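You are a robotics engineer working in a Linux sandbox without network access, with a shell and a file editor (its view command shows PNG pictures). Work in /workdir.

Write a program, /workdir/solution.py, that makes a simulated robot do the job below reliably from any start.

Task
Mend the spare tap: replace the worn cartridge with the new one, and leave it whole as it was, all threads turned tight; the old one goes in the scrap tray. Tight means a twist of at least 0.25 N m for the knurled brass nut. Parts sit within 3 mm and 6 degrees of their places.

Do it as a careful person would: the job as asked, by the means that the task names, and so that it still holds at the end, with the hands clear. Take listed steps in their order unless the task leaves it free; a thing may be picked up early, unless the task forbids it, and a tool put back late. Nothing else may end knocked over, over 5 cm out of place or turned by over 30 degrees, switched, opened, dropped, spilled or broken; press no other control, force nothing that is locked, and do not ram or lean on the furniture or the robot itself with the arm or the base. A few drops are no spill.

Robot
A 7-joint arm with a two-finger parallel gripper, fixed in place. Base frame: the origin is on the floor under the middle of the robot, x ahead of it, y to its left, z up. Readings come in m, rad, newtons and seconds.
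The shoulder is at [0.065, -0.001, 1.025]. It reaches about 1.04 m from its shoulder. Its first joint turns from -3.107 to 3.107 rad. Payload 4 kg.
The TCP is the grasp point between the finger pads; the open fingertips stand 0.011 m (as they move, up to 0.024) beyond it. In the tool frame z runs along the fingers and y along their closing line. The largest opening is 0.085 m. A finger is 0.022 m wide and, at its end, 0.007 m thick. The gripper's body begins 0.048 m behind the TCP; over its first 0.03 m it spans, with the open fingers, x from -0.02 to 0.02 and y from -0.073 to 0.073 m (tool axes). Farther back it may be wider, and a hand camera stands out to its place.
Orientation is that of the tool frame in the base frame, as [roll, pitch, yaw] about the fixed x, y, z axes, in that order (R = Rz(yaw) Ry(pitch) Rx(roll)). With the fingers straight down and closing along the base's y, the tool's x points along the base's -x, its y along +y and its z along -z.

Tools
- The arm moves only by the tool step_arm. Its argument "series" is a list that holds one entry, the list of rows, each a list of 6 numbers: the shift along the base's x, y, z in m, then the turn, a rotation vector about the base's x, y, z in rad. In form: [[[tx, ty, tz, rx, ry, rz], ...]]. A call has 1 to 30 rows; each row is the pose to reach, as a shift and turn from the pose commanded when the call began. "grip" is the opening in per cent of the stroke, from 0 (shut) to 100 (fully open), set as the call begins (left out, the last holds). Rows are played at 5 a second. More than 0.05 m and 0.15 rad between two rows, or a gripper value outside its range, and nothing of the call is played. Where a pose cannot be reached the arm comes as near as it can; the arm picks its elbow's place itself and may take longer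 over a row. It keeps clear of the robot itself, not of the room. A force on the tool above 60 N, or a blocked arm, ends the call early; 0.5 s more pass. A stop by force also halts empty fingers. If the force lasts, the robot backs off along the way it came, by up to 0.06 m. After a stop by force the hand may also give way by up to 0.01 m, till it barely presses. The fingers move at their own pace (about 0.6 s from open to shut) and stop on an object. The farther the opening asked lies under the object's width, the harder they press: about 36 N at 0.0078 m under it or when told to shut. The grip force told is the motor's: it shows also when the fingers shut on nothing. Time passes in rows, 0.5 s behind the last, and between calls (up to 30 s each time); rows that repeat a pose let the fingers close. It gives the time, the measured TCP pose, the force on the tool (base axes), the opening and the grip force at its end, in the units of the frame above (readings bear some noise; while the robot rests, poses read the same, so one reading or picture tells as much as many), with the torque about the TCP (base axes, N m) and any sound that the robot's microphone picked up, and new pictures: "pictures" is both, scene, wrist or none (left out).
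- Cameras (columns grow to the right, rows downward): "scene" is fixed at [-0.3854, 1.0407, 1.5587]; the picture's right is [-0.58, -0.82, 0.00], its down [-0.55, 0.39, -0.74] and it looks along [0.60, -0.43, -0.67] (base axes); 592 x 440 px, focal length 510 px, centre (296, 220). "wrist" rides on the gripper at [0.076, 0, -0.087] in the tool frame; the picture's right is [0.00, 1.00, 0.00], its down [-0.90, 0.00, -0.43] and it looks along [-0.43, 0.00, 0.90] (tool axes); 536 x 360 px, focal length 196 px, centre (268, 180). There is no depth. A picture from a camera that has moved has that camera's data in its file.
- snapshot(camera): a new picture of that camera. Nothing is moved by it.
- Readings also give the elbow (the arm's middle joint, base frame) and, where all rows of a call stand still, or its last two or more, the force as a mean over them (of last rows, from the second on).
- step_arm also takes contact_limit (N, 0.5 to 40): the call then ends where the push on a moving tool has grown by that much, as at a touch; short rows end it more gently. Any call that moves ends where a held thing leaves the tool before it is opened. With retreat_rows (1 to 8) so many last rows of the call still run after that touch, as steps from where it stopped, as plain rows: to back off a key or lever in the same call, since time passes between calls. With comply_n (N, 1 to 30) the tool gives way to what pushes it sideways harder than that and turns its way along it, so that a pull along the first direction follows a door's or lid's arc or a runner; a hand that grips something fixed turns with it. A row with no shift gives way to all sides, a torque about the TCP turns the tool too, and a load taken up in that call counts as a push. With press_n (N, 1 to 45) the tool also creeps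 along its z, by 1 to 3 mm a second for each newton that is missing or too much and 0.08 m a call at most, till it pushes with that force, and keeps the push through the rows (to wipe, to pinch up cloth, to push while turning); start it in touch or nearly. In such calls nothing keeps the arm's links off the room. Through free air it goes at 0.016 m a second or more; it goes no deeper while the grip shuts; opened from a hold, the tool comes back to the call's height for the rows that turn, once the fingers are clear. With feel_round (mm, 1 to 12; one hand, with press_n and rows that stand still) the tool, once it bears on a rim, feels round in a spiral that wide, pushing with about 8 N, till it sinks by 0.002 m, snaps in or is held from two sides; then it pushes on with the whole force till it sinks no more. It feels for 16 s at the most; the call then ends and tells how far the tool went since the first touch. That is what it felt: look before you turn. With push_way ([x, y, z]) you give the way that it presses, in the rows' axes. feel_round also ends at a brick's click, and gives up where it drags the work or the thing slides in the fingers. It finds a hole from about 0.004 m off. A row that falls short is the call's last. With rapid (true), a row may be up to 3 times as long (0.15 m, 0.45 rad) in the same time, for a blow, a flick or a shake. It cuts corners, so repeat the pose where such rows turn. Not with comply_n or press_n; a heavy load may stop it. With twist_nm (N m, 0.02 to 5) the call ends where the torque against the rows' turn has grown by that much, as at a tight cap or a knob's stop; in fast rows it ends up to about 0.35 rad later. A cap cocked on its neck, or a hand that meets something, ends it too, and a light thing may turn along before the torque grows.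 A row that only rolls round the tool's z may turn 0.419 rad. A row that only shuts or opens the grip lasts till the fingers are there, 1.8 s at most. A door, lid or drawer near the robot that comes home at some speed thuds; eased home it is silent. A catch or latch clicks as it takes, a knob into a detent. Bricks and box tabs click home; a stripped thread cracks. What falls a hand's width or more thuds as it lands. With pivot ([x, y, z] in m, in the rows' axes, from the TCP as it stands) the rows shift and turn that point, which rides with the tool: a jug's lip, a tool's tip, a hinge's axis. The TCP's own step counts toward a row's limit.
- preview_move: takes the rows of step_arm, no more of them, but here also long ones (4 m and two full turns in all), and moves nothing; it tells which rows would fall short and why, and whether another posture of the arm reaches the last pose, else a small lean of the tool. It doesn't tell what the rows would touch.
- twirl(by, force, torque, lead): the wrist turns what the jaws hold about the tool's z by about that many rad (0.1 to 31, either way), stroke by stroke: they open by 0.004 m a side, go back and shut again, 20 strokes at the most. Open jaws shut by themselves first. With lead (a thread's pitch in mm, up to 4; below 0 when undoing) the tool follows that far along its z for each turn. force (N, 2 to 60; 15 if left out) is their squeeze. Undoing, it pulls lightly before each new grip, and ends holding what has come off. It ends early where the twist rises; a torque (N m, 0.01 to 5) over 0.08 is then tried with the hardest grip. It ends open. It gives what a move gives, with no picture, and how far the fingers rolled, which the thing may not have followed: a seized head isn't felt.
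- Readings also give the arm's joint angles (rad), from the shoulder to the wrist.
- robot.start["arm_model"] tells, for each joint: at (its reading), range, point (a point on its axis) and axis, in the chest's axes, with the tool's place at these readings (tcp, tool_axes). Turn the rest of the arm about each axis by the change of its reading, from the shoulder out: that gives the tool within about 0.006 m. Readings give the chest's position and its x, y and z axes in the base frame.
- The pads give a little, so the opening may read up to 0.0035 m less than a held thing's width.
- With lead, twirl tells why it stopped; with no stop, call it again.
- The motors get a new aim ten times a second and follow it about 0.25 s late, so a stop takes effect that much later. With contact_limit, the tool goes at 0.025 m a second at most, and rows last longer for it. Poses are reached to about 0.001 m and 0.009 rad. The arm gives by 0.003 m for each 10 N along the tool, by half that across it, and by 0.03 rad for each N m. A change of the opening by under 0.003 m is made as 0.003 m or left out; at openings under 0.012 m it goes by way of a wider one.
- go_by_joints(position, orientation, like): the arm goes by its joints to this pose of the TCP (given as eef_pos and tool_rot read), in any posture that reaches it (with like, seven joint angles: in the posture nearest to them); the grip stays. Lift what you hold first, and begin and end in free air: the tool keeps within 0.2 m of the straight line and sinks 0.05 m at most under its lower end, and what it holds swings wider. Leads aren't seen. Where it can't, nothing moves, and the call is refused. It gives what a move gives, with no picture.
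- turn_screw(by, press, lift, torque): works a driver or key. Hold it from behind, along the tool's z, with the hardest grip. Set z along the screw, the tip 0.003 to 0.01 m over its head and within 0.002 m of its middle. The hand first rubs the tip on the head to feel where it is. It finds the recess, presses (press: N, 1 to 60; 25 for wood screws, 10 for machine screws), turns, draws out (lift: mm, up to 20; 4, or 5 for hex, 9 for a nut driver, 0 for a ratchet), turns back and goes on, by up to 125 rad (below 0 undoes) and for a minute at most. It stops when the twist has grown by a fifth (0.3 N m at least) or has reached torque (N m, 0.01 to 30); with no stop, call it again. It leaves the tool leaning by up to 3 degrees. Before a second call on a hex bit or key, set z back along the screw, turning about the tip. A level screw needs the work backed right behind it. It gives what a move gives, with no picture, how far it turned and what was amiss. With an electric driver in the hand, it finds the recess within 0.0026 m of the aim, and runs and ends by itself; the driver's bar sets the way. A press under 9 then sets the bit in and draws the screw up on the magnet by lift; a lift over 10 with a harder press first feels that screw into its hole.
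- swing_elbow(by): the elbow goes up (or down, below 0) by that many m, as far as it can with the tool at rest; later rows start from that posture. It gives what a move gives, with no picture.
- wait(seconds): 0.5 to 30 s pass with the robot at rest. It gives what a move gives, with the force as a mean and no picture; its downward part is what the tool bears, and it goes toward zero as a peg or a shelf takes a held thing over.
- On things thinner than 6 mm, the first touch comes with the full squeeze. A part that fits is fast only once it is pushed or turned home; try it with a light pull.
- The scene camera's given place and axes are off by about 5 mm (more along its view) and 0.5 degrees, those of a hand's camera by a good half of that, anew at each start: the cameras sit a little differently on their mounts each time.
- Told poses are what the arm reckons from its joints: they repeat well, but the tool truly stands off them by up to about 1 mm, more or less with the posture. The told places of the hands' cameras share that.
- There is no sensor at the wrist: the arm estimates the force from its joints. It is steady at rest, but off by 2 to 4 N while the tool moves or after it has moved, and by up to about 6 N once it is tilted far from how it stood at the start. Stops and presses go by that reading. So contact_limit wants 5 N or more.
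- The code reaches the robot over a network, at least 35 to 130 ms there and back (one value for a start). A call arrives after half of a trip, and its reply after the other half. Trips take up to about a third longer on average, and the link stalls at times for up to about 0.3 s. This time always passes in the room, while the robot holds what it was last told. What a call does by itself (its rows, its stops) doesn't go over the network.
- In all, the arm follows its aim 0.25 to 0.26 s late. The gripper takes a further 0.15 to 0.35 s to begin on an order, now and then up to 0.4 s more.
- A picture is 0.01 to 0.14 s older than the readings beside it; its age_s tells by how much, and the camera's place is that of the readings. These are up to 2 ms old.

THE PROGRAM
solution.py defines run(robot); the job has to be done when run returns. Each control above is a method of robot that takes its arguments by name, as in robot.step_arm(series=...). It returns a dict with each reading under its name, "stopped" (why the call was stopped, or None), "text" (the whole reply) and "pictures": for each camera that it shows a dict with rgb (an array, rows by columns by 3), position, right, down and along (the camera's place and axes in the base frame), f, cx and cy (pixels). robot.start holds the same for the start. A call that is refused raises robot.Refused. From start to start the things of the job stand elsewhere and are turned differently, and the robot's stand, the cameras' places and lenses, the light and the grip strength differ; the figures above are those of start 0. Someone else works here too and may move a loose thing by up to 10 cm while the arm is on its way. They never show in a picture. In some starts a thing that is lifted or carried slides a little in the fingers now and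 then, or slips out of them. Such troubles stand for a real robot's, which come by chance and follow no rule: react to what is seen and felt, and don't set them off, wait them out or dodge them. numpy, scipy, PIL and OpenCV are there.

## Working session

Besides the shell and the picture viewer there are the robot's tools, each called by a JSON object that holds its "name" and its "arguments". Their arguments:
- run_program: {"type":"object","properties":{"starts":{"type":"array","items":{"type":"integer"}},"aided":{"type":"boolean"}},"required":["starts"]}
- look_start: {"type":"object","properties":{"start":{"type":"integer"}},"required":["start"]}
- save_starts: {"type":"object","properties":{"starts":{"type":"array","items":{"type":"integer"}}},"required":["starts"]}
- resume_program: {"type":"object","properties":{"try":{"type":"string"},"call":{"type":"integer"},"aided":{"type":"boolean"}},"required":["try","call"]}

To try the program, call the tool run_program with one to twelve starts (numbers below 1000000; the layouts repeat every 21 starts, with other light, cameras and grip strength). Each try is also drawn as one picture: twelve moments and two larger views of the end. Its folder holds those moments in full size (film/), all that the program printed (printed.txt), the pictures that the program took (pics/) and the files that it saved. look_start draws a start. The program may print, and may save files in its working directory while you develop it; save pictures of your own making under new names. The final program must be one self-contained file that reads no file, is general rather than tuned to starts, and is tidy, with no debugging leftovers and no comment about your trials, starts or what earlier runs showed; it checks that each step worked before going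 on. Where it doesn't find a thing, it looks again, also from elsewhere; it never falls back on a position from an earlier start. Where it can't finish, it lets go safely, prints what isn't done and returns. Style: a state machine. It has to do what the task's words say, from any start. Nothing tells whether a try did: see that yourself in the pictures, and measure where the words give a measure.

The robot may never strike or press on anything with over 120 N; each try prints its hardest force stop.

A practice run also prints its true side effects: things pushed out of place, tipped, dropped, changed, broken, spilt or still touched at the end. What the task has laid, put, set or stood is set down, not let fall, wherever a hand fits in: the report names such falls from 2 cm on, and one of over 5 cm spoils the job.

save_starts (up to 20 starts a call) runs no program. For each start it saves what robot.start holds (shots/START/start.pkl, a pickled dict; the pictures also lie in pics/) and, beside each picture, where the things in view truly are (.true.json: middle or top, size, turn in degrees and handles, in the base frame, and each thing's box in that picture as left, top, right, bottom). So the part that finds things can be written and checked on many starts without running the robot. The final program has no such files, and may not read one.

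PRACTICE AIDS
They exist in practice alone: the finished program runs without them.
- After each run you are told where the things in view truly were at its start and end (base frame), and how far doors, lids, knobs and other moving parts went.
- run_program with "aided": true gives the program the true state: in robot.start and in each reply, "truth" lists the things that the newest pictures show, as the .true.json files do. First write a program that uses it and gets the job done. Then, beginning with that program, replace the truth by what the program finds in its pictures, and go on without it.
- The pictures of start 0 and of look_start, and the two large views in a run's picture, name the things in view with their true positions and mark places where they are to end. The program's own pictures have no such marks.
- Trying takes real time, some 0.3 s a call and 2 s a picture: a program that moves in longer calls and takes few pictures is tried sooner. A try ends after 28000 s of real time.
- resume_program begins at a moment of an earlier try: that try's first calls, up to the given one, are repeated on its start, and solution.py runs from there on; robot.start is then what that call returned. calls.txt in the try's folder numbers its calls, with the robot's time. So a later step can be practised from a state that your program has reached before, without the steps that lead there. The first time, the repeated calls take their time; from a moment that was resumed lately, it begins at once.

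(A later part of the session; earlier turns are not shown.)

```bash
cd /workdir; sed -n 1,560p dev.py
```

```text
"""Mend the spare tap: take it apart, scrap the worn cartridge and rebuild it round the new one.

The job is a state machine (class Job). Things are found by matching their outlines and colours
in the wrist camera's pictures; seats are found by touch. Lengths are in m, angles in rad.
"""
import math
from collections import Counter
from contextlib import suppress
from copy import copy
from dataclasses import dataclass, field, replace
from enum import Enum, auto
from itertools import chain, islice

import cv2
import numpy as np
from scipy.optimize import least_squares
from scipy.spatial.transform import Rotation

UP = np.array([0.0, 0.0, 1.0])
TABLE = 0.74                # height of the table top
CRUISE = TABLE + 0.23       # TCP height at which a held part clears the tap
SHOULDER = np.array([0.06, 0.0, 1.025])
WRIST = 0.31                # from the TCP back to the wrist
REACH = 0.725               # from the shoulder to the wrist
STROKE = 0.085              # widest opening of the fingers
FINGERTIP = 0.023           # how far nearly shut fingers stand beyond the TCP
PITCH = 0.0015              # of the nut's thread
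THREAD = 8 * math.pi        # turning from snug to off
TORQUES = 4 * (0.35,) + 3 * (0.3,)      # N m for the nut: over the 0.25 asked for, and less once the fingers slip
BOARD = 0.04                # thickness of the tap's board
BOARD_MIDDLE, BOARD_HALVES = np.array([.045, 0, 0]), np.array([.12, .065])      # from the tap's axis, x along the spout
APPROACH = 0.05             # the last stretch of the hand's way to a part, which runs along the fingers
STEEPEST = 1.2              # lean of the hand at which its body still clears the table
CROWDED = 0.015             # with less room than this the hand feels its way down
CERTAIN = 0.42              # score of a match that ends a search
SURE = 0.30                 # from which a match is believed
LIKELY = 0.24               # from which it is worth a closer look
FAINT = 0.18                # and from which it confirms what is already known
NEARBY = 0.015              # how far round its known place a close look searches for a thing


class Mishap(Exception):
    """A step went wrong; the job can go on after a fresh look."""


class Stuck(Exception):
    """The job cannot go on."""


# ---------------------------------------------------------------- shapes of the tap and its parts

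@dataclass(frozen=True, eq=False)
class Shape:
    """A thing described about its axis, with heights counted from its foot."""
    drums: tuple = ()       # solid cylinders: radius, bottom, top
    rings: tuple = ()       # circular edges: radius, height
    colours: tuple = ()     # circles on coloured faces: colour, radius, height
    lines: tuple = ()       # straight edges, x pointing ahead: two ends
    axes: np.ndarray = field(default_factory=lambda: np.eye(3))     # how it is turned and
    foot: np.ndarray = field(default_factory=lambda: np.zeros(3))   # shifted from its anchor

    def raised(self, by):
        return Shape(tuple((r, low + by, high + by) for r, low, high in self.drums),
                     tuple((r, z + by) for r, z in self.rings),
                     tuple((name, r, z + by) for name, r, z in self.colours),
                     tuple((a + by * UP, b + by * UP) for a, b in self.lines))

    def under(self, top):
        """This shape with another on it, whose colours are the ones that show."""
        return Shape(self.drums + top.drums, self.rings + top.rings, top.colours, self.lines + top.lines)

    def turned(self, axes, pivot=0.0):
        """This shape with the given axes, anchored on its own axis at the height pivot."""
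        return replace(self, axes=axes, foot=-pivot * axes[:, 2])

    @property
    def top(self):
        return max(z for _, z in self.rings)

    def curves(self, spacing):
        return [circle(r, z, spacing) for r, z in self.rings] + [segment(a, b, spacing) for a, b in self.lines]

    def cloud(self):
        """Points of all its edges, given from the anchor."""
        return self.foot + np.vstack([points for points, _ in self.curves(.008)]) @ self.axes.T

    def showing(self, points, eye):
        """Which of its own points are not behind one of its drums, for an eye given from its anchor."""
        ray = (eye - self.foot) @ self.axes - points + 1e-9
        nearest = -(points * ray)[:, :2].sum(1) / (ray[:, :2] ** 2).sum(1)
        behind = np.zeros(len(points), bool)
        for radius, low, high in self.drums:
            ends = [np.maximum((z - points[:, 2]) / ray[:, 2], 0) for z in (low + .0003, high - .0012)]
            enter, leave = np.sort(ends, axis=0)
            passing = points + ray * np.clip(nearest, enter, leave)[:, None]
            behind |= (leave > 0) & (np.hypot(passing[:, 0], passing[:, 1]) < radius - .0003)
        return ~behind

    def outline(self, eye, spacing=.002):
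        """Points and tangents of the edges and silhouettes that an eye sees, all given from the anchor."""
        pieces = self.curves(spacing)
        own_eye = (eye - self.foot) @ self.axes
        away, bearing = math.hypot(*own_eye[:2]), heading_of(own_eye)
        for radius, low, high in self.drums:
            for side in (-1, 1) if away > 1.3 * radius else ():
                foot = radius * ahead(bearing + side * math.acos(radius / away))
                foreshortened = np.linalg.norm(own_eye - high * UP) / away
                pieces.append(segment(foot + low * UP, foot + high * UP, spacing * foreshortened))
        points, tangents = (np.vstack(x) for x in zip(*pieces))
        seen = self.showing(points, eye)
        return self.foot + points[seen] @ self.axes.T, tangents[seen] @ self.axes.T

    def patches(self, eye):
        """The coloured faces that an eye sees, as a colour and points."""
        for name, radius, z in self.colours:
            points = circle(radius, z, radius / 2)[0]
            points = points[self.showing(points, eye)]
            if len(points):
                yield name, self.foot + points @ self.axes.T


@dataclass(frozen=True, eq=False)
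class Part:
    name: str
    shape: Shape            # its looks from above, leaving out the lever's handle
    whole: Shape            # and from any side
    width: float
    seat: float             # height of its foot over the table when it is home on the tap
    grip: float             # height of the TCP over its foot when it is held upright
    waist: float            # how far its middle is from its foot
    proud: float = 0.0      # how far it rests above its seat until it is pressed or screwed home
    squeeze: float = 0.0    # opening to ask for when gripping it
    room: float = 0.018     # extra opening with which the fingers go round it
    press_gap: float = 0.0  # opening with which the fingertips press it home, if it snaps on
    tips: float = math.pi   # the greatest tilt at which it can come to rest and look different
    standing: Shape = None  # its looks on the table, if its side mirrors the wood too well to be seen

    @property
    def height(self):
        return self.shape.top


def mirrored(x0, z0, x1, z1, y):
    return tuple(((x0, side, z0), (x1, side, z1)) for side in (-y, y))


CARTRIDGE = Shape(((.0174, 0, .038), (.0123, .038, .046), (.006, .046, .071)),
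                  ((.0174, 0), (.0174, .038), (.0123, .046), (.006, .071)))
BROWN_CARTRIDGE = replace(CARTRIDGE, colours=(('ivory', .003, .071), ('ivory', .006, .064)))
BLUE_CARTRIDGE = replace(CARTRIDGE, colours=(('blue', .0175, .024), ('blue', .015, .038), ('blue', .009, .046)))
RING = Shape(((.018, 0, .004),), ((.018, .001), (.018, .004), (.013, .004)), (('red', .0155, .004),))
NUT_TOP = Shape(((.0243, 0, .029),), ((.0243, 0), (.0243, .029), (.0125, .0298)),
                (('brass', .016, .0298), ('brass', .021, .0298)))
NUT_SIDE = NUT_TOP.under(Shape(rings=((.021, 0),), colours=(('brass', .0244, .015), ('brass', .017, 0))))
DOME_TOP = Shape(((.028, 0, .0365), (.0245, .0365, .0415)), ((.028, 0), (.028, .0365), (.0105, .043)),
                 (('grey', .015, .043), ('grey', .02, .043)))
DOME_CAP = Shape(rings=((.027, .038), (.0105, .043)), colours=DOME_TOP.colours)
DOME_SIDE = DOME_TOP.under(Shape(rings=((.0255, 0),)))
HUB_TOP = Shape(rings=((.01775, .025), (.006, .0255)), colours=(('dot', .0035, .0255), ('grey', .012, .025)))
HUB = Shape(((.022, 0, .020), (.01775, .020, .025)), ((.022, 0), (.022, .020))).under(HUB_TOP)
HANDLE = Shape(lines=mirrored(.028, .0235, .080, .032, .006))
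HUB_SIDE = HUB.under(HANDLE).under(Shape(rings=((.0065, 0),), colours=HUB.colours + (('grey', .014, 0),)))

NEW = Part('new cartridge', BLUE_CARTRIDGE, BLUE_CARTRIDGE, width=.0347, seat=.104, grip=.053, waist=.021, tips=2.1)
WORN = replace(NEW, name='worn cartridge', shape=BROWN_CARTRIDGE, whole=BROWN_CARTRIDGE)
WASHER = Part('washer', RING, RING, width=.036, seat=.142, grip=.0235, waist=.002, squeeze=.033, room=.009, tips=1.6)
NUT = Part('nut', NUT_TOP, NUT_SIDE, width=.0485, seat=.1207, grip=.0253, waist=.016, proud=.006)
DOME = Part('dome', DOME_TOP, DOME_SIDE, width=.056, seat=.118, grip=.037, waist=.019, proud=.0015, press_gap=.022,
            standing=DOME_CAP)
LEVER = Part('lever', HUB, HUB_SIDE, width=.044, seat=.161, grip=.025, waist=.012, proud=.0015, press_gap=.014)
BODY = Shape(((.026, BOARD, .120), (.021, .120, .132)), ((.026, .120), (.021, .132), (.01775, .132)))
SPOUT = Shape(lines=mirrored(.04, .083, .14, .118, .011) + mirrored(-.07, BOARD, .15, BOARD, .064)
              + (((-.075, -.06, BOARD), (-.075, .06, BOARD)),))
AS_FOUND = [WORN, WASHER, NUT, DOME, LEVER]
MENDED = [NEW, WASHER, NUT, DOME, LEVER]


def tap_shape(stack, proud=0.0):
    """The tap with these parts on it, the last of them by proud above its seat."""
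    shape = BODY
    for part in stack:
        shape = shape.under(part.shape.raised(part.seat + proud * (part is stack[-1])))
    return shape


# ---------------------------------------------------------------- geometry

def wrap(angle):
    return (angle + math.pi) % (2 * math.pi) - math.pi


def ahead(heading):
    return np.array([math.cos(heading), math.sin(heading), 0.0])


def at_height(point, z):
    return np.array([point[0], point[1], z])


def apart(a, b):
    """Level distance."""
    return np.linalg.norm((a - b)[..., :2], axis=-1)


def heading_of(way):
    return math.atan2(way[1], way[0])


def azimuth(point):
    return heading_of(point - SHOULDER)


def spin(angle):
    return np.array([ahead(angle), ahead(angle + math.pi / 2), UP]).T


def frame(heading, lean=0.0):
    """Tool axes with the camera's side toward heading and the fingers leaning that way from straight down."""
    cos, sin = math.cos(lean), math.sin(lean)
    return spin(heading) @ [[cos, 0, sin], [0, -1, 0], [sin, 0, -cos]]


def lookout(direction):
    """The place of the TCP from which the wrist camera oversees the table."""
    return at_height(SHOULDER + .43 * ahead(direction), TABLE + .37)


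def wrist_offset(point, heading, lean):
    return point - WRIST * frame(heading, lean)[:, 2] - SHOULDER


def within_reach(point, heading, lean=0.0):
    """The point, drawn toward the robot as far as the arm needs it."""
    wrist = wrist_offset(point, heading, lean)
    excess = 1 - math.sqrt(REACH ** 2 - wrist[2] ** 2) / math.hypot(*wrist[:2])
    return point - max(excess, 0) * at_height(wrist, 0)


def strain(point, heading, lean):
    """How near a pose brings the elbow and the wrist to their ends, or the wrist to flipping over; 0 if far."""
    upper_arm, forearm = .421, .314
    wrist = wrist_offset(point, heading, lean)
    stretch = np.linalg.norm(wrist)
    droop = math.acos(np.clip((forearm ** 2 + stretch ** 2 - upper_arm ** 2) / (2 * forearm * stretch), -1, 1))
    slope = math.asin(wrist[2] / stretch) - droop
    along = math.cos(slope) * ahead(azimuth(SHOULDER + wrist)) + math.sin(slope) * UP
    bend = math.acos(np.clip(along @ frame(heading, lean)[:, 2], -1, 1))
    return 5 * max(stretch - .70, .31 - stretch, 0) + .3 * max(bend - 1.8, 0) + .04 * max(.5 - bend, 0)


def hand(gap):
    """The hand, its camera and the wrist as balls in the tool's frame: middles and radii."""
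    side, tip = gap / 2, math.sqrt(.0575 ** 2 - (gap / 2 - .0055) ** 2) - .033
    balls = [(x, side + .0035, tip - back, .0035) for x in (-.008, .008) for back in (.003, .013, .023)]
    balls += [(x, side + out, tip - back, .009) for x in (-.009, .009) for out, back in ((.006, .039), (.022, .05))]
    balls += [(0, .05, -.066, .021), (0, .017, -.073, .026), (.076, .025, -.08, .028)]
    balls += [(0, 0, -back, .05) for back in (.115, .16, .21, .26, .31)]
    balls = np.array([(x, way * y, z, radius) for x, y, z, radius in balls for way in (-1, 1)])
    return balls[:, :3], balls[:, 3]


def way_out(tool):
    """Stations of the hand's way from a part: back along the fingers and then straight up."""
    back = -APPROACH * tool[:, 2]
    return np.vstack([np.outer([0, 1 / 3, 2 / 3], back), back + np.outer([0, .025, .05, .08, .12], UP)])[:, None]


def beyond(*excesses):
    """The distance from a solid, given how far a point is outside it in each of its directions."""
    return np.sqrt(sum(np.maximum(x, 0) ** 2 for x in excesses)) + np.minimum(np.max(excesses, 0), 0)


def off_segment(points, a, b):
    """The offsets of points from the segment a-b, taken from where it passes nearest as seen from above."""
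    along, offset = b - a, points - a
    share = (offset * along)[..., :2].sum(-1) / ((along * along)[..., :2].sum(-1) + 1e-12)
    return offset - share.clip(0, 1)[..., None] * along


def from_segment(points, a, b):
    """Level distance of points from the segment a-b."""
    return apart(off_segment(points, a, b), 0)


def circle(radius, z, spacing):
    """Points and tangents."""
    a = np.linspace(0, 2 * math.pi, max(8, int(2 * math.pi * radius / spacing)), endpoint=False)
    return np.c_[radius * np.cos(a), radius * np.sin(a), np.full(len(a), z)], np.c_[-np.sin(a), np.cos(a), 0 * a]


def post(foot, radius, height):
    """Points round the two ends of an upright cylinder."""
    return foot + np.vstack([circle(radius, z, radius / 2)[0] for z in (0, height)])


def segment(a, b, spacing):
    """Points and tangents."""
    along = np.subtract(b, a)
    length = np.linalg.norm(along)
    n = max(2, int(length / spacing))
    return a + np.outer((np.arange(n) + .5) / n, along), np.tile(along / length, (n, 1))


# ---------------------------------------------------------------- seeing

def ramp(x, zero, one):
    return np.clip((x - zero) / (one - zero), 0, 1)


def sample(image, pixels):
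    """The image's values at any array of pixel positions; zero outside it."""
    flat = np.ascontiguousarray(pixels.reshape(-1, 2), 'f4')
    padded = np.pad(flat, ((0, -len(flat) % 1024), (0, 0))).reshape(-1, 1024, 2)
    values = cv2.remap(image, padded, None, cv2.INTER_LINEAR).reshape(-1, *image.shape[2:])
    return values[:len(flat)].reshape(pixels.shape[:-1] + image.shape[2:])


def white_balance(picture):
    """What to add to the logarithms of red, green and blue to give the table's wood its usual colour."""
    r, g, b = np.log(cv2.GaussianBlur(picture['rgb'].astype('f4'), (0, 0), 1) + 4).transpose(2, 0, 1)
    wood = (r - b > .45) & (r - g < .6) & (g > 3.9)
    if wood.mean() < .02:
        return np.zeros(3)
    return np.array([.27 - np.median((r - g)[wood]), 0, np.median((g - b)[wood]) - .42])


@dataclass
class Match:
    score: float
    point: np.ndarray       # where the shape's anchor is


class Camera:
    """A picture's projection, with a correction of the camera's mount (shift and turn in its own axes)."""

    def __init__(self, picture, mount):
        axes = np.c_[picture['right'], picture['down'], picture['along']]
        self.eye = np.array(picture['position']) + axes @ mount[:3]
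        self.axes = axes @ Rotation.from_rotvec(mount[3:]).as_matrix()
        self.focal = picture['f']
        self.centre = np.array([picture['cx'], picture['cy']]) - .5

    def project(self, points):
        local = (points - self.eye) @ self.axes
        return self.centre + self.focal * local[..., :2] / np.maximum(local[..., 2:], 1e-3)


class View(Camera):
    """A picture prepared for matching shapes in it."""

    def __init__(self, picture, mount, balance):
        super().__init__(picture, mount)
        self.picture = picture
        rgb = cv2.GaussianBlur(picture['rgb'].astype('f4'), (0, 0), .7)
        brightness = cv2.GaussianBlur(rgb, (0, 0), 5).mean(2, keepdims=True) + 20
        gx, gy = (cv2.Scharr(rgb, -1, *way) / (32 * brightness) for way in ((1, 0), (0, 1)))
        self.gradients = np.dstack([(gx * gx).sum(2), (gx * gy).sum(2), (gy * gy).sum(2)])
        r, g, b = (np.log(rgb + 4) + balance.astype('f4')).transpose(2, 0, 1)
        self.colours = {
            'red': ramp(r - g, .5, .8) * ramp(g - b, .5, .3),
            'blue': ramp(b - r, .3, .7),
            'brass': np.maximum(ramp(g - b, .7, 1.05), ramp(rgb[..., 1], 200, 240)),
            'grey': ramp(np.abs(r - b), .55, .3),
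            'ivory': ramp(np.abs(r - g - .09), .13, .06) * ramp(np.abs(g - b - .25), .15, .07),
            'dot': np.maximum(ramp(r - g, .25, .5) * ramp(g - b, .35, .2), ramp(b - r, .15, .45)),
            'wood': ramp(r - b, .2, .6) * ramp(r - g, .6, .5) * ramp(g, 3.4, 3.7),
        }

    def softened(self):
        """This view with broader edges, for rough matches."""
        view = copy(self)
        view.gradients = cv2.GaussianBlur(self.gradients, (0, 0), 1)
        return view

    def shows(self, points):
        """Which points are in the picture and not behind the open fingers."""
        x, y = np.moveaxis((self.project(points) - self.centre) / self.centre, -1, 0)
        return (np.abs(x) < .97) & (y > -.95) & (y < np.where(np.abs(x) < .19, .6, .2))

    def clear_of(self, clouds):
        """A map that is 0 on the convex hulls of the given clouds of points and 1 elsewhere."""
        clear = np.ones(self.gradients.shape[:2], 'f4')
        for points in clouds:
            if self.shows(points).any():
                cv2.fillConvexPoly(clear, cv2.convexHull(self.project(points).round().astype('i4')), 0)
        return cv2.erode(clear, np.ones((5, 5)))

    def new_edges(self, earlier):
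        """A map of the edges that an earlier view from the same place did not have (0 to 1)."""
        square = at_height(self.eye, TABLE + BOARD / 2) + circle(.1, 0, .1)[0][:8:2]
        warp = cv2.getPerspectiveTransform(*(view.project(square).astype('f4') for view in (earlier, self)))
        now, then = (np.sqrt(view.gradients[..., 0] + view.gradients[..., 2]) for view in (self, earlier))
        then = cv2.warpPerspective(then, warp, now.shape[::-1], borderMode=cv2.BORDER_REPLICATE)
        return ramp(now - cv2.dilate(then, np.ones((3, 3))), .015, .07)

    def colour(self, name, points):
        return sample(self.colours[name], self.project(points))

    def wood_round(self, point):
        """The share of wood that shows a hand's width round a point."""
        return self.colour('wood', point + circle(.11, 0, .02)[0]).mean()

    def normals(self, points, tangents):
        pixels = self.project(points)
        along = self.project(points + 1e-4 * tangents) - pixels
        return pixels, along[..., ::-1] * [-1, 1] / np.maximum(np.linalg.norm(along, axis=-1, keepdims=True), 1e-9)

    def edges(self, pixels, normals):
        """The contrast across the normals, and how much that looks like an edge running this way (0 to 1)."""
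        xx, xy, yy = np.moveaxis(sample(self.gradients, pixels), -1, 0)
        nx, ny = normals[..., 0], normals[..., 1]
        across = np.maximum(nx * nx * xx + 2 * nx * ny * xy + ny * ny * yy, 0)
        clean = np.maximum(np.sqrt(across) - np.sqrt(np.maximum(xx + yy - across, 0)), 0)
        return np.sqrt(across), clean / (clean + .05)

    def nearest_edges(self, points, tangents, slack):
        """For each outline point the edge beside it: its pixel, its normal and its weight."""
        pixels, normals = self.normals(points, tangents)
        offsets = np.arange(-4, 4.1, .5)
        contrast, likeness = self.edges(pixels[:, None] + offsets[:, None] * normals[:, None], normals[:, None])
        before, middle, after = contrast[:, :-2], contrast[:, 1:-1], contrast[:, 2:]
        peak = (middle > before) & (middle >= after)
        where = offsets[1:-1] + peak * .25 * (after - before) / np.maximum(2 * middle - before - after, 1e-9)
        weight = peak * likeness[:, 1:-1] * np.exp(-.5 * (where / slack) ** 2)
        best = np.arange(len(points)), weight.argmax(1)
        return pixels + where[best][:, None] * normals, normals, weight[best]

    def tint(self, shape, anchors):
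        """For each place of the anchor, how well the shape's coloured faces show their colours (0.4 to 1)."""
        shares = [self.colour(name, anchors[:, None] + points).mean(1)
                  for name, points in shape.patches(self.eye - anchors.mean(0))]
        return .4 + .6 * np.mean(shares, 0) if shares else np.ones(len(anchors))

    def match(self, shape, anchor, play):
        """Fit a shape that is very near anchor, at a height that is known to about play."""
        shift, (score,) = align([(self, *shape.outline(self.eye - anchor))], lambda q: (anchor + q, np.eye(3)),
                                (.005, .005, play))
        return Match(score * self.tint(shape, anchor + shift[None])[0], anchor + shift)

    def rough_scores(self, shape, anchors, spacing):
        """How well a shape fits at each of several anchors that are close together."""
        points, tangents = shape.outline(self.eye - anchors.mean(0), spacing)
        pixels, normals = self.normals(anchors.mean(0) + points, tangents)
        shifts = self.project(anchors) - self.project(anchors.mean(0))
        return self.edges(pixels + shifts[:, None], normals)[1].mean(1) * self.tint(shape, anchors)

    def scan(self, shape, centre, reach):
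        """The likeliest places of a shape within reach of centre, as a rough score and an anchor."""
        step = 1.4 * (self.eye[2] - centre[2] - shape.top) / self.focal
        n = int(reach / step) + 1
        grid = centre + step * np.dstack([*np.mgrid[-n:n + 1, -n:n + 1], np.zeros((2 * n + 1, 2 * n + 1))])
        scores = np.zeros(grid.shape[:2], 'f4')
        for i in range(0, len(grid), 32):
            for j in range(0, len(grid), 32):
                tile = np.s_[i:i + 32, j:j + 32]
                anchors = grid[tile].reshape(-1, 3)
                if reach > NEARBY and self.wood_round(anchors.mean(0)) < .1:
                    continue
                tint = self.tint(shape, anchors)
                if reach <= NEARBY or tint.max() > .49:
                    points, tangents = shape.outline(self.eye - anchors.mean(0), 4 * step)
                    likeness = self.edges(*self.normals(anchors[:, None] + points, tangents))[1].mean(1)
                    scores[tile] = (likeness * tint).reshape(scores[tile].shape)
        peaks = np.argwhere(scores == cv2.dilate(scores, np.ones((5, 5))))
        return [(scores[i, j], grid[i, j]) for i, j in peaks[np.argsort(-scores[tuple(peaks.T)])[:6]]]

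    def search(self, shape, centre, reach, play):
        """The best match of a shape within reach of centre."""
        return max((self.match(shape, anchor, play) for _, anchor in self.scan(shape, centre, reach)),
                   key=lambda found: found.score)

    def heading(self, shape, foot, around=0.0, span=math.pi):
        """The turn about its axis at which a shape of straight edges fits best."""
        angles = around + np.arange(-span, span, .006)
        turns = Rotation.from_rotvec(np.outer(angles, UP)).as_matrix().transpose(0, 2, 1)
        points, tangents = shape.outline(self.eye - foot, .003)
        scores = self.edges(*self.normals(foot + points @ turns, tangents @ turns))[1].mean(1)
        return angles[np.convolve(scores, np.ones(5), 'same').argmax()]

    def tray(self):
        """The corners of the red tray's rim, or None."""
        cell = .004
        xs = np.arange(-.6, .6, cell)
        grid = at_height(self.eye, TABLE + .025) + np.dstack([*np.meshgrid(xs, xs), np.zeros((len(xs), len(xs)))])
        red = cv2.morphologyEx((self.colour('red', grid) > .4).astype('u1'), cv2.MORPH_OPEN, np.ones((3, 3)))
        for blob in sorted(cv2.findContours(red, cv2.RETR_EXTERNAL, cv2.CHAIN_APPROX_SIMPLE)[0],
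                           key=cv2.contourArea, reverse=True):
            box = cv2.minAreaRect(blob)
            if .085 < min(box[1]) * cell < .14 and .115 < max(box[1]) * cell < .175:
                return grid[0, 0] + cell * np.c_[cv2.boxPoints(box), np.zeros(4)]
        return None


def align(sights, pose, spread):
    """Draw outlines onto the edges of pictures; returns the parameters and each sight's score.

    A sight is a view with the points and tangents of the outline in it.
    pose maps parameters, which start at zero and may vary by about spread, to an origin and axes.
    """
    q, spread = np.zeros(len(spread)), np.array(spread)
    for slack in (2, 1.5, 1.2, 1, .8, .8, .7, .7, .7):
        poses = [pose(q)] + [pose(q + .01 * step) for step in np.diag(spread)]
        stiffness, pull, scores = np.eye(len(q)), q / spread, []
        for view, points, tangents in sights:
            posed = np.array([origin + points @ axes.T for origin, axes in poses])
            targets, normals, weight = view.nearest_edges(posed[0], tangents @ poses[0][1].T, slack)
            misses = ((view.project(posed) - targets) * normals).sum(-1)
            slope = (misses[1:] - misses[0]) / .01
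            stiffness, pull = stiffness + slope * weight / 2 @ slope.T, pull + slope * weight / 2 @ misses[0]
            scores.append(weight.mean())
        q = q - spread * np.linalg.solve(stiffness, pull)
    return q, scores


@dataclass
class Rest:
    """How a loose part rests."""
    foot: np.ndarray
    axes: np.ndarray = field(default_factory=lambda: np.eye(3))     # x runs along the lever's handle
    score: float = 0.0

    @property
    def tilt(self):
        return math.acos(np.clip(self.axes[2, 2], -1, 1))

    def middle(self, part):
        return self.foot + part.waist * self.axes[:, 2]

    def cloud(self, part):
        return self.foot + part.whole.turned(self.axes).cloud()


def find_standing(view, part, centre, reach, credit=lambda point: 1):
    """The likeliest place near centre at which a part stands upright; credit weighs the places."""
    shape = part.standing or part.shape
    matches = [view.match(shape, anchor, .002 if part in (NEW, WORN) else .001)
               for _, anchor in view.scan(shape, centre, reach)]
    rest = max((Rest(found.point, score=found.score * credit(found.point)) for found in matches),
               key=lambda rest: rest.score)
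    if part is LEVER:
        rest.axes = spin(view.heading(HANDLE, rest.foot))
    return rest


def attitudes(steepest):
    """Axes whose z points every way up to a tilt."""
    for tilt in np.arange(0, steepest + .01, math.pi / 12):
        for heading in np.linspace(0, 2 * math.pi, max(1, round(24 * math.sin(tilt))), endpoint=False):
            yield Rotation.from_euler('ZY', [heading, tilt]).as_matrix()


def refine(views, shape, waist, rest):
    """The pose near a given one in which a shape fits all the views best."""
    for _ in range(2):
        middle, start = rest.foot + waist * rest.axes[:, 2], shape.turned(rest.axes, waist)
        q, scores = align([(view, *start.outline(view.eye - middle, .003)) for view in views],
                          lambda q: (middle + q[:3], Rotation.from_rotvec(q[3:]).as_matrix()), 3 * [.005] + 3 * [.15])
        axes = Rotation.from_rotvec(q[3:]).as_matrix() @ rest.axes
        foot = middle + q[:3] - waist * axes[:, 2]
        rest = Rest(foot, axes, np.mean([score * view.tint(shape.turned(axes), foot[None])[0]
```

```bash
cd /workdir; sed -n 560,1120p dev.py
```

```text
        rest = Rest(foot, axes, np.mean([score * view.tint(shape.turned(axes), foot[None])[0]
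                                         for view, score in zip(views, scores)]))
    return rest


def handle_poses(views, hub, possible):
    """The poses of the whole lever that go with a pose of its hub, for the hub either way up."""
    for axes in (hub.axes, hub.axes * [1, -1, -1]):
        foot = hub.middle(LEVER) - LEVER.waist * axes[:, 2]
        rests = filter(possible, (Rest(foot, axes @ spin(twist)) for twist in np.arange(0, 2 * math.pi, .07)))
        yield from sorted(rests, key=lambda rest: -sum(view.rough_scores(HANDLE.turned(rest.axes), foot[None], .005)[0]
                                                       for view in views))[:1]


def find_anyhow(views, part, centre, possible):
    """The likeliest pose of a part whose middle is within 2 cm of centre, among those that are possible."""
    soft, body = [view.softened() for view in views], replace(part.whole, lines=())
    grid = centre + .004 * np.mgrid[-5:6, -5:6, -5:6].reshape(3, -1).T
    rough = []
    for axes in attitudes(part.tips):
        shape = body.turned(axes, part.waist)
        anchors = grid[grid[:, 2] + shape.cloud()[:, 2].min() > TABLE - .006]
        if len(anchors):
            scores = sum(view.rough_scores(shape, anchors, .005) for view in soft)
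            rough.append(Rest(anchors[scores.argmax()] + shape.foot, axes, scores.max()))
    rests = [refine(views, body, part.waist, rest) for rest in sorted(rough, key=lambda rest: -rest.score)[:12]]
    if part is LEVER:
        rests = [refine(views, part.whole, part.waist, rest)
                 for hub in rests for rest in handle_poses(soft, hub, possible)]
    return max(filter(possible, rests), key=lambda rest: rest.score, default=Rest(centre))


def straightened(part, rest):
    """The pose with what are only errors of measurement taken out: a slight tilt, or a dip into the table."""
    if rest.tilt < (.27 if part is WASHER else .13):
        rest = Rest(rest.middle(part) - part.waist * UP, spin(heading_of(rest.axes[:, 0])), rest.score)
    return replace(rest, foot=rest.foot + max(TABLE - rest.cloud(part)[:, 2].min(), 0) * UP)


def changed_places(views, earlier_views, part, cells, known):
    """The places over cells where something like the part has turned up, likeliest first, but for known clouds."""
    places = np.vstack([cells + height * UP for height in (.004, .014, .026, .042, .056)])
    votes, voters = 0, .7
    for view, earlier in zip(views, earlier_views):
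        news, clear = view.new_edges(earlier), view.clear_of(known)
        colour = part.shape.colours[0][0]
        if colour in ('red', 'blue', 'brass'):
            news = news * (.3 + .7 * cv2.dilate(view.colours[colour], np.ones((3, 3))))
        blur = .012 * view.focal / (view.eye[2] - TABLE)
        news, clear = (sample(cv2.GaussianBlur(x, (0, 0), blur), view.project(places)) for x in (news * clear, clear))
        weight = clear * view.shows(places)
        votes, voters = votes + weight * np.sqrt(news / (clear + .05)), voters + weight
    votes /= voters
    while votes.max() > .2:
        place = places[votes.argmax()]
        yield place
        votes *= apart(places, place) > .035


@dataclass
class Hold:
    """How a part sits in the fingers, and how it will rest when set down with the tool leaning by lean."""
    foot: np.ndarray        # the point of its support under it then, in the tool's frame
    lean: float = 0.0
    twist: float = 0.0      # the part's heading less the tool's
    toppled: bool = False   # it did not stand upright when it was taken

    @property
    def fit_for_tap(self):
        return self.lean < .2 and not self.toppled

    @property
    def play(self):
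        """By how much the foot may be off."""
        return .015 if self.toppled else .007

    @property
    def axes(self):
        return frame(0, self.lean).T @ spin(self.twist)

    def shifted(self, change):
        """After a shift in the tool's frame and a lean and twist about the middle of the pads."""
        pads = np.array([0, 0, .012])
        turn = frame(0, self.lean + change[3]).T @ frame(0, self.lean)
        return Hold(pads + change[:3] + turn @ (self.foot - pads), self.lean + change[3], self.twist + change[4])

    def tcp(self, foot, heading):
        """Where the TCP must be for the part to rest at foot."""
        return foot - frame(heading, self.lean) @ self.foot


def measure_hold(view, part, guess, tcp, tool):
    """The part's pose in the fingers, starting from a guess, and the fit's score."""
    shape = part.shape.under(HANDLE) if part is LEVER else part.shape
    spread = (.002, .0007, .002, .04, .08 if part is LEVER else 1e-6)
    fits = []
    for x, z in ((0, 0), (0, .003), (.002, 0), (-.002, 0), (0, .006), (0, -.003)):
        start = guess.shifted([x, 0, z, 0, 0])

        def pose(change):
            hold = start.shifted(change)
            return tcp + tool @ hold.foot, tool @ hold.axes

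        origin, axes = pose(np.zeros(5))
        points, tangents = shape.outline((view.eye - origin) @ axes, .0015)
        local = start.foot + points @ start.axes.T
        clear = (np.abs(local[:, 1]) < part.width / 2 - .003) | (np.abs(local[:, 2] - .008) > .018)
        change, (score,) = align([(view, points[clear], tangents[clear])], pose, spread)
        fits.append((start.shifted(change), score))
    return max(fits, key=lambda fit: fit[1])


def fit_mount(views, tap, play):
    """The tap's axis and the camera's mount on which all views of the whole tap agree, or None."""
    middle = (LEVER.seat + LEVER.height) * UP
    hubs = [view.match(HUB_TOP.raised(LEVER.seat), view.search(tap_shape(AS_FOUND), tap, NEARBY, play).point, play)
            for view in views]
    sights = [(view.picture, view.project(hub.point + middle)) for view, hub in zip(views, hubs) if hub.score > .2]
    if len(sights) < len(views) - 1:
        return None

    def misfit(x):
        misses = [Camera(picture, x[2:]).project(at_height(x, TABLE) + middle) - pixel for picture, pixel in sights]
        return np.r_[np.concatenate(misses) / .25, x[2:] / [.002, .002, .004, .005, .005, .005]]

    fit = least_squares(misfit, np.r_[tap[:2], np.zeros(6)], x_scale=.001)
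    return (at_height(fit.x, TABLE), fit.x[2:]) if np.abs(fit.fun).max() < 5 else None


# ---------------------------------------------------------------- moving

class Arm:
    """The robot's calls, keeping track of the commanded pose."""

    def __init__(self, robot):
        self.robot = robot
        self.load = None        # the part that ought to be in the fingers
        self.load_gap = 0.0
        self.heard = ''
        self.fell_short = False  # of a pose, since it last took its posture
        self.take_reading(robot.start)
        self.sync()

    def take_reading(self, reply):
        self.reply = reply
        self.tcp = np.array(reply['eef_pos'], float)
        self.tool = Rotation.from_euler('xyz', reply['tool_rot']).as_matrix()
        self.wrist_bend, self.wrist_roll = reply['joint angles'][5:7]
        self.heard += ''.join(line for line in reply['text'].splitlines() if line.startswith('heard'))

    def sync(self):
        """Take the measured pose for the commanded one."""
        self.point, self.axes = self.tcp, self.tool
        rough = azimuth(self.tcp) + self.wrist_roll
        self.heading = rough + wrap(math.atan2(self.tool[0, 1], -self.tool[1, 1]) - rough)
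        self.lean = math.atan2(self.tool[2, 0], -self.tool[2, 2])

    def pinches(self):
        return self.reply['finger_gap'] > .005 and self.reply['finger_force'] > 4

    def holds_load(self):
        return self.load is not None and self.pinches() and self.reply['finger_gap'] > self.load_gap - .003

    def play(self, rows, gap=None, **options):
        """Play rows; returns whether they ended at a touch that was asked for."""
        if gap is not None:
            options['grip'] = float(np.clip(100 * gap / STROKE, 0, 100))
        self.take_reading(self.robot.step_arm(series=[[list(map(float, row)) for row in rows]], **options))
        stopped = self.reply['stopped']
        if self.load and not self.holds_load():
            raise Mishap(f'the {self.load.name} slipped out of the fingers')
        if stopped and 'contact_limit' not in options:
            raise Mishap(f'the arm was stopped: {stopped}')
        return bool(stopped)

    def move(self, point=None, heading=None, lean=None, step=.04, hold=0, **options):
        """Go straight to a pose; returns whether a touch ended the move."""
        start = np.r_[self.point, self.heading, self.lean]
        goal = np.r_[self.point if point is None else point, self.heading if heading is None else heading,
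                     self.lean if lean is None else lean]
        way = goal - start
        n = max(1, math.ceil(max(np.linalg.norm(way[:3]) / step, np.abs(way[3:]).sum() / .12)))
        poses = list(np.linspace(start, goal, n + 1)[1:]) + [goal] * hold
        while poses:
            batch, poses = poses[:24], poses[24:]
            rows = [np.r_[pose[:3] - self.point, Rotation.from_matrix(frame(*pose[3:]) @ self.axes.T).as_rotvec()]
                    for pose in batch]
            if np.linalg.norm(rows[0][3:]) > .14:
                rows.insert(0, rows[0] / 2)
            if self.play(rows, **options):
                self.point = start[:3] + way[:3] * ((self.tcp - start[:3]) @ way[:3]) / (way[:3] @ way[:3])
                return True
            self.point, (self.heading, self.lean) = batch[-1][:3], batch[-1][3:]
            self.axes = frame(self.heading, self.lean)
            if 'out of reach' in self.reply['text']:
                self.fell_short = True
                self.sync()
        return False

    def move_exactly(self, point, heading=None, lean=None, **options):
        """Go to a pose in free air and correct what the arm falls short of it."""
        heading, lean = self.heading if heading is None else heading, self.lean if lean is None else lean
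        self.move(point, heading, lean, hold=1, **options)
        for _ in range(2):
            if np.linalg.norm(self.tcp - point) < .0005 and np.abs(self.tool - frame(heading, lean)).max() < .005:
                break
            self.sync()
            self.move(point, heading, lean, hold=1)
        if np.linalg.norm(self.tcp - point) > .003:
            raise Mishap('the arm does not reach its aim')

    def touch(self, point, force=6):
        """Go slowly toward a point; returns whether something was met."""
        return self.move(point, step=.003, contact_limit=force)

    def feel_for_hole(self):
        """Move a held part round on the rim that it bears on till it sinks in."""
        self.take_reading(self.robot.step_arm(series=[[[0.0] * 6] * 5], press_n=8, feel_round=4))
        self.sync()

    def rise(self, z=CRUISE):
        """Straight up as far as the arm's reach allows, then up and inward."""
        for level in (TABLE + .10, z):
            if self.point[2] < min(level, z) - .002:
                self.move(within_reach(at_height(self.point, min(level, z)), self.heading, self.lean))

    def go_over(self, point, heading, lean=0.0, gap=None):
        """Go to where a pose is straight below, over the top of everything; returns the heading taken for it."""
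        heading = azimuth(point) + wrap(heading - azimuth(point))
        for first in (True, False):
            if apart(point, self.point) > .02 or abs(heading - self.heading) + abs(lean - self.lean) > .2:
                self.rise()
                self.move(within_reach(at_height(point, max(point[2], CRUISE)), heading, lean), heading, lean, gap=gap)
            if not (first and lean < .2 and self.wrist_bend < 0):
                break
            self.straighten_up()
        return heading

    def travel(self, point, heading, lean=0.0, gap=None):
        """Go to a pose, or as near as the arm reaches, over the top of everything."""
        point = within_reach(point, heading, lean)
        self.move(point, self.go_over(point, heading, lean, gap), lean, hold=1, gap=gap)

    def straighten_up(self):
        """Take the usual posture again, as leaning far may have flipped the wrist or swung the elbow."""
        self.rise()
        self.move(lookout(azimuth(self.point)))
        self.take_posture(azimuth(self.point))

    def take_posture(self, direction):
        """Go by the joints to the lookout, in the elbow-up posture that all the work is done in."""
        for lean in (.5, .7, .3):
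            with suppress(self.robot.Refused):
                self.take_reading(self.robot.go_by_joints(
                    position=lookout(direction).tolist(), like=[direction, .6, 0, 1.2, 0, 1.3, 0],
                    orientation=Rotation.from_matrix(frame(direction, lean)).as_euler('xyz').tolist()))
                break
        self.fell_short = False
        self.sync()

    def roll(self, angle, rise=0.0, gap=None):
        """Turn the upright tool about its axis, anticlockwise from above; a new opening is set first."""
        n = max(1, math.ceil(abs(angle) / .22))
        rows = np.outer(np.arange(1, n + 1) / n, [0, 0, rise, 0, 0, angle])
        self.play([np.zeros(6)] * (0 if gap is None else 3) + list(rows), gap)
        self.point, self.heading = self.point + rise * UP, self.heading + angle
        self.axes = spin(angle) @ self.axes
        if 'out of reach' in self.reply['text']:
            self.sync()

    def twirl(self, angle, torque):
        """Screw the nut on by at most angle; returns after what angle it took the torque, or None."""
        self.take_reading(self.robot.twirl(by=angle, force=30, torque=torque, lead=1000 * PITCH))
        self.sync()
        return abs(self.reply['fingers rolled']) if 'rose to the torque' in (self.reply['stopped'] or '') else None

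    def set_gap(self, gap):
        self.load = None
        self.play([np.zeros(6)], gap)

    def grasp(self, part, tolerance=.003):
        self.set_gap(part.squeeze)
        if not self.pinches() or abs(self.reply['finger_gap'] - part.width) > tolerance:
            raise Mishap(f'the fingers missed the {part.name}')
        self.load, self.load_gap = part, min(part.width, self.reply['finger_gap'])

    def picture(self):
        return self.robot.snapshot(camera='wrist')['pictures']['wrist']


# ---------------------------------------------------------------- the table and what stands on it

@dataclass
class Grasp:
    tcp: np.ndarray
    heading: float
    lean: float
    gap: float              # the opening with which to go round the part
    hold: Hold
    cost: float             # of the regrasps that have to follow and of a poor grip, in m of room
    tolerance: float = .003  # by how much the opening may then differ from the part's width


def upright_grasps(part, rest, heading, lean):
    """The grasps of a standing part from a given side."""
    twist = wrap(heading_of(rest.axes[:, 0]) - heading) if part is LEVER else 0
    if lean < 0 or abs(math.sin(twist)) > .65:
        return
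    foot = np.array([0, 0, part.grip])
    if lean:
        corner_to_foot = [min(.007, .75 * part.height), 0, -min(part.grip - FINGERTIP, .012)]
        foot = np.array([-.011, 0, FINGERTIP]) + frame(0, lean).T @ corner_to_foot
    for room, cost in ((part.room, 0), (.007, .008)):
        yield Grasp(rest.foot - frame(heading, lean) @ foot, heading, lean, part.width + room, Hold(foot, lean, twist),
                    cost + .04 * bool(lean) + .02 * lean + .015 * abs(twist))


def toppled_grasps(part, rest, heading, lean):
    """The grasps of a toppled part from a given side, each with the lean that brings it nearest to upright."""
    tool = frame(heading, lean)
    handle, _, axis = (tool.T @ rest.axes).T
    by_its_ends = abs(axis[1]) > .71
    upright_at = math.atan2(axis[0], -axis[2])
    quarters = math.ceil((upright_at - STEEPEST - .2) / (math.pi / 2))
    ideal = upright_at - quarters * math.pi / 2
    if by_its_ends:
        quarters, ideal = 2, lean
    release, grip = min(ideal, STEEPEST), part.waist
    if part is LEVER and not by_its_ends and abs(handle[1]) > .65:
        grip = .001
    if part is LEVER and (handle[2] < -.5 or (axis[2] < -.5 if grip < part.waist else quarters % 2)):
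        return
    middle = rest.foot + grip * rest.axes[:, 2]
    across = (rest.foot + part.shape.turned(rest.axes).cloud() - middle) @ tool[:, 1]
    middle, span = middle + (across.min() + across.max()) / 2 * tool[:, 1], np.ptp(across)
    up = frame(0, release)[2]
    lowest = ((rest.cloud(part) - middle) @ tool @ up).min()
    twist = heading_of(frame(0, release) @ handle)
    steps = min(abs(quarters), 1) * by_its_ends + bool(release > .2) if part is WORN else 1 + abs(quarters)
    cost = .04 * steps + .03 * abs(math.sin(2 * math.asin(axis[1]))) + .05 * (ideal - release) + .01 * abs(lean)
    for depth, shallow in ((.012, 0), (.017, .01), (.021, .025)):
        pads = np.array([0, 0, depth])
        for room, narrow in ((.018, 0), (.009, .008)):
            if span + .006 < STROKE:
                yield Grasp(middle - tool @ pads, heading, lean, min(span + room, STROKE),
                            Hold(pads + lowest * up, release, twist, toppled=True), cost + shallow + narrow,
                            .003 + abs(span - part.width))


class Bench:
    """What is known of where things are, and where the hand has room."""
    CELL = .005

    def __init__(self):
        self.tap = None         # the tap's axis, at table height
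        self.spout = None       # the spout's heading
        self.handle = None      # the lever's heading while it is on the tap
        self.tray = None        # the corners of its rim
        self.stack = list(AS_FOUND)
        self.loose = {}         # how each part rests that is off the tap
        self.misses = []        # places where the part in work could not be gripped or set down
        self.bumps = []         # headings from which the hand could not get at it
        xs = np.arange(-1.2, 1.2, self.CELL)
        self.cells = np.dstack([*np.meshgrid(xs, xs), np.full((len(xs), len(xs)), TABLE)])
        self.bare = np.zeros(self.cells.shape[:2], bool)
        self.from_edge = None   # maps of the distance from the table's edge
        self.from_tall = None   # and from unknown things on it, which may be tall

    @property
    def tray_floor(self):
        return at_height(self.tray.mean(0), TABLE + .004)

    def distances(self, free):
        return cv2.distanceTransform(free.astype('u1'), cv2.DIST_L2, 5) * self.CELL

    def read(self, chart, points):
        return sample(chart, (points[..., :2] - self.cells[0, 0, :2]) / self.CELL)

    def chart_table(self, views):
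        bare = np.any([view.colour('wood', self.cells) > .55 for view in views], 0).astype('u1')
        self.bare = cv2.morphologyEx(bare, cv2.MORPH_CLOSE, np.ones((3, 3))) > 0
        broad = cv2.morphologyEx(self.bare.astype('u1'), cv2.MORPH_OPEN, np.ones((7, 7)))
        rim = max(cv2.findContours(broad, cv2.RETR_EXTERNAL, cv2.CHAIN_APPROX_SIMPLE)[0], key=cv2.contourArea)
        table = cv2.fillConvexPoly(np.zeros_like(bare), cv2.convexHull(rim), 1) > 0
        self.bare &= table
        self.from_edge = self.distances(table)
        unknown = table & ~self.bare & (apart(self.cells, self.loose[NEW].foot) > .12) & (self.from_things() > .04)
        self.from_tall = self.distances(cv2.morphologyEx(unknown.astype('u1'), cv2.MORPH_OPEN, np.ones((7, 7))) == 0)

    def from_board(self, points):
        """Level distance."""
        local = (points - self.tap) @ spin(self.spout) - BOARD_MIDDLE
        return beyond(*np.moveaxis(np.abs(local[..., :2]) - BOARD_HALVES, -1, 0))

    def from_things(self, but=None):
        """A map of the level distance from the nearest known thing."""
        return np.min([self.from_board(self.cells), apart(self.cells, self.tray_floor) - .06]
                      + [from_segment(self.cells, a, b) - half - rounding
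                         for a, b, half, _, rounding in self.bars(but)], 0)

    def bars(self, but=None):
        """The known things as solids round segments: two ends, half the breadth, half the height and a rounding."""
        spout = [self.tap + x * ahead(self.spout) + z * UP for x, z in ((.02, .076), (.15, .12), (.168, .112))]
        bars = [(spout[0], spout[1], 0, 0, .012), (spout[2], spout[2], .013, .02, 0)]
        for radius, low, high in tap_shape(self.stack).drums:
            middle = self.tap + (low + high) / 2 * UP
            bars.append((middle, middle, radius, (high - low) / 2, 0))
        rim = [at_height(corner, TABLE + .015) for corner in self.tray]
        bars += [(rim[i - 1], rim[i], .002, .015, 0) for i in range(4)]
        for part, rest in self.loose.items():
            if part is not but:
                foot, top = rest.foot, rest.foot + part.height * rest.axes[:, 2]
                bars.append((foot, top, part.width / 2, part.height, 0))
                if part is LEVER:
                    bars.append((top, top + .08 * rest.axes[:, 0], 0, 0, .012))
        return bars

    def room(self, points, radii, bars):
        """How far balls are from the nearest thing; they may graze the table and the top of the board."""
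        a, b, half, tall, rounding = (np.array(column) for column in zip(*bars))
        offsets = off_segment(points[..., None, :], a, b)
        things = (beyond(apart(offsets, 0) - half, np.abs(offsets[..., 2]) - tall) - rounding).min(-1) - radii
        height = points[..., 2] - radii - TABLE + .0025
        board = np.maximum(self.from_board(points) - radii, 20 * (height - BOARD))
        return np.min([things, board, 20 * height, self.read(self.from_tall, points) - radii + .2 * height - .02], 0)

    def hand_room(self, tcp, heading, lean, gap, bars):
        """The least room that the hand has on its way to or from a pose."""
        tool, (middles, radii) = frame(heading, lean), hand(gap)
        return self.room(tcp + middles @ tool.T + way_out(tool), radii, bars).min()

    def over_tap(self, point):
        return apart(point, self.tap) < .045 and point[2] > TABLE + .1

    def seats(self, part, rest):
        """Whether the part sits straight on the tap."""
        return (rest.tilt == 0 and apart(rest.foot, self.tap) < .004
                and -.004 < rest.foot[2] - TABLE - part.seat < part.proud + .004)

    def find(self, views, part, centre):
        """The likeliest pose of a part near centre that does not sink it into the table or the tap."""
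        def possible(rest):
            cloud = rest.cloud(part)
            heights = cloud[:, 2] - TABLE
            if self.over_tap(rest.middle(part)):
                return rest.middle(part)[2] > TABLE + part.seat + part.waist - .004
            sunk = np.minimum(np.maximum(self.from_board(cloud), heights - BOARD), heights).min() < -.007
            return not sunk and heights.min() < BOARD + .015 and apart(cloud, self.tap).min() > .02

        rest = find_anyhow(views, part, centre, possible)
        if rest.score > LIKELY and np.abs(rest.middle(part) - centre).max() > .012:
            rest = max(rest, find_anyhow(views, part, rest.middle(part), possible), key=lambda rest: rest.score)
        return straightened(part, rest)

    def best_grasp(self, part):
        """Straight from above and roomy if it can be, and the room that the hand has for it."""
        rest, bars = self.loose[part], self.bars(part)
        outward, cloud = azimuth(rest.foot), rest.cloud(part)
        square = [heading_of(way) + k * math.pi / 2 for way in rest.axes.T[::2] for k in range(4)]
        turns = [*np.linspace(-2.2, 2.2, 23), *{np.clip(wrap(heading - outward), -2.85, 2.85) for heading in square}]
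        leans = (0,) if self.over_tap(rest.middle(part)) else (-.37, -.18, 0, *np.arange(.3, STEEPEST + .01, .1))
        grasps = [grasp for lean in leans for turn in turns
                  for grasp in (toppled_grasps if rest.tilt else upright_grasps)(part, rest, outward + turn, lean)]

        def price(grasp):
            return (grasp.cost + strain(grasp.tcp, grasp.heading, grasp.lean) + .002 * abs(grasp.heading - outward)
                    + .05 * sum(abs(wrap(grasp.heading - bump)) < .4 for bump in self.bumps))

        best = (-math.inf, None, None)
        for grasp in sorted(grasps, key=price):
            if ease(math.inf) - price(grasp) < best[0]:
                break
            if strain(grasp.tcp, grasp.heading, grasp.lean) > .17:
                continue
            shut = min(grasp.gap - .007, part.width)
            room = min(self.hand_room(grasp.tcp, grasp.heading, grasp.lean, gap, bars) for gap in (grasp.gap, shut))
            if grasp.lean:
                clear = self.room(cloud + way_out(frame(grasp.heading, grasp.lean)), 0, bars).min(1)
                room = min(room, clear.min() if clear.min() < min(clear[0], 0) else room)
            if room > -.002:
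                best = max(best, (ease(room) - price(grasp), grasp, room), key=lambda option: option[0])
        if best[1] is None:
            raise Stuck(f'the fingers cannot get at the {part.name}')
        return best[1:]

    def best_heading(self, part, hold, foot, bars):
        """How well a held part can be set down at foot, and the hand's heading for it."""
        def worth(heading):
            tcp = hold.tcp(foot, heading)
            room = self.hand_room(tcp, heading, hold.lean, min(part.width + part.room, STROKE), bars)
            if part is LEVER:
                handle = foot + np.outer([.045, .08], ahead(heading + hold.twist)) + .02 * UP
                room = min(room, self.room(handle, .01, bars).min())
            return ease(room) - strain(tcp, heading, hold.lean) - .002 * abs(heading - azimuth(foot))

        return max((worth(heading), heading) for heading in azimuth(foot) + np.linspace(-2.1, 2.1, 13))

    def free_spot(self, part, hold, near):
        """A roomy place on the bare table, well away from its edge, and the hand's heading for it."""
        room = np.minimum(self.distances(self.bare), self.from_things(part))
        from_tap = from_segment(self.cells, self.tap, self.tap + .17 * ahead(self.spout))
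        radius = apart(self.cells, SHOULDER)
        worth = (np.min([room, from_tap - .05, self.from_tall - .05], 0).clip(max=.09 if part is LEVER else .065)
                 + .25 * self.from_edge.clip(max=.24) - .03 * apart(self.cells, near) - .1 * (radius - .62).clip(0))
        usable = (radius < .68) & (radius > .36) & (room > .04)
        for miss in self.misses:
            usable &= apart(self.cells, miss) > .06
        spots, worth = self.cells[::4, ::4][usable[::4, ::4]], worth[::4, ::4][usable[::4, ::4]]
        bars, best = self.bars(part), (-math.inf, -math.inf, None, None)
        for i in np.argsort(-worth):
            if worth[i] + ease(math.inf) - .004 < best[0]:
                break
            fitness, heading = self.best_heading(part, hold, spots[i], bars)
            best = max(best, (worth[i] + fitness, fitness, spots[i], heading), key=lambda option: option[0])
        if best[1] < -.04:
            raise Stuck(f'there is no room to set the {part.name} down')
        return best[2:]


def ease(room):
    """What the hand's room is worth: up to 3 cm of it count, the first few mm of it most."""
    return min(12 * room - .06, 2 * room - .01, room + .005, .035)


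# ---------------------------------------------------------------- the job

class State(Enum):
    SURVEY = auto()
    CALIBRATE = auto()
    CHOOSE = auto()
    TAKE_OFF = auto()
    UNSCREW = auto()
    LOCATE = auto()
    SEARCH = auto()
    PICK_UP = auto()
    SET_DOWN = auto()
    SCRAP = auto()
    FIT = auto()
    TIGHTEN = auto()
    PRESS = auto()
    INSPECT = auto()
    RECOVER = auto()
    GIVE_UP = auto()
    LEAVE = auto()
    END = auto()


class Job:
    """Each state is the method of its name, which returns the next state."""

    def __init__(self, robot):
        self.robot = robot
        self.arm = Arm(robot)
        self.bench = Bench()
        self.mount = np.zeros(6)    # correction of the wrist camera's mount
        self.balance = None         # and of its colours
        self.far_views = []         # the overviews, first the one that showed the tap
        self.round = []             # poses that overlook the table between them, and how it looked from them at first
        self.first_round = []
        self.part = None            # the part being worked on
        self.last_seen = None       # where its middle was before it got away
```

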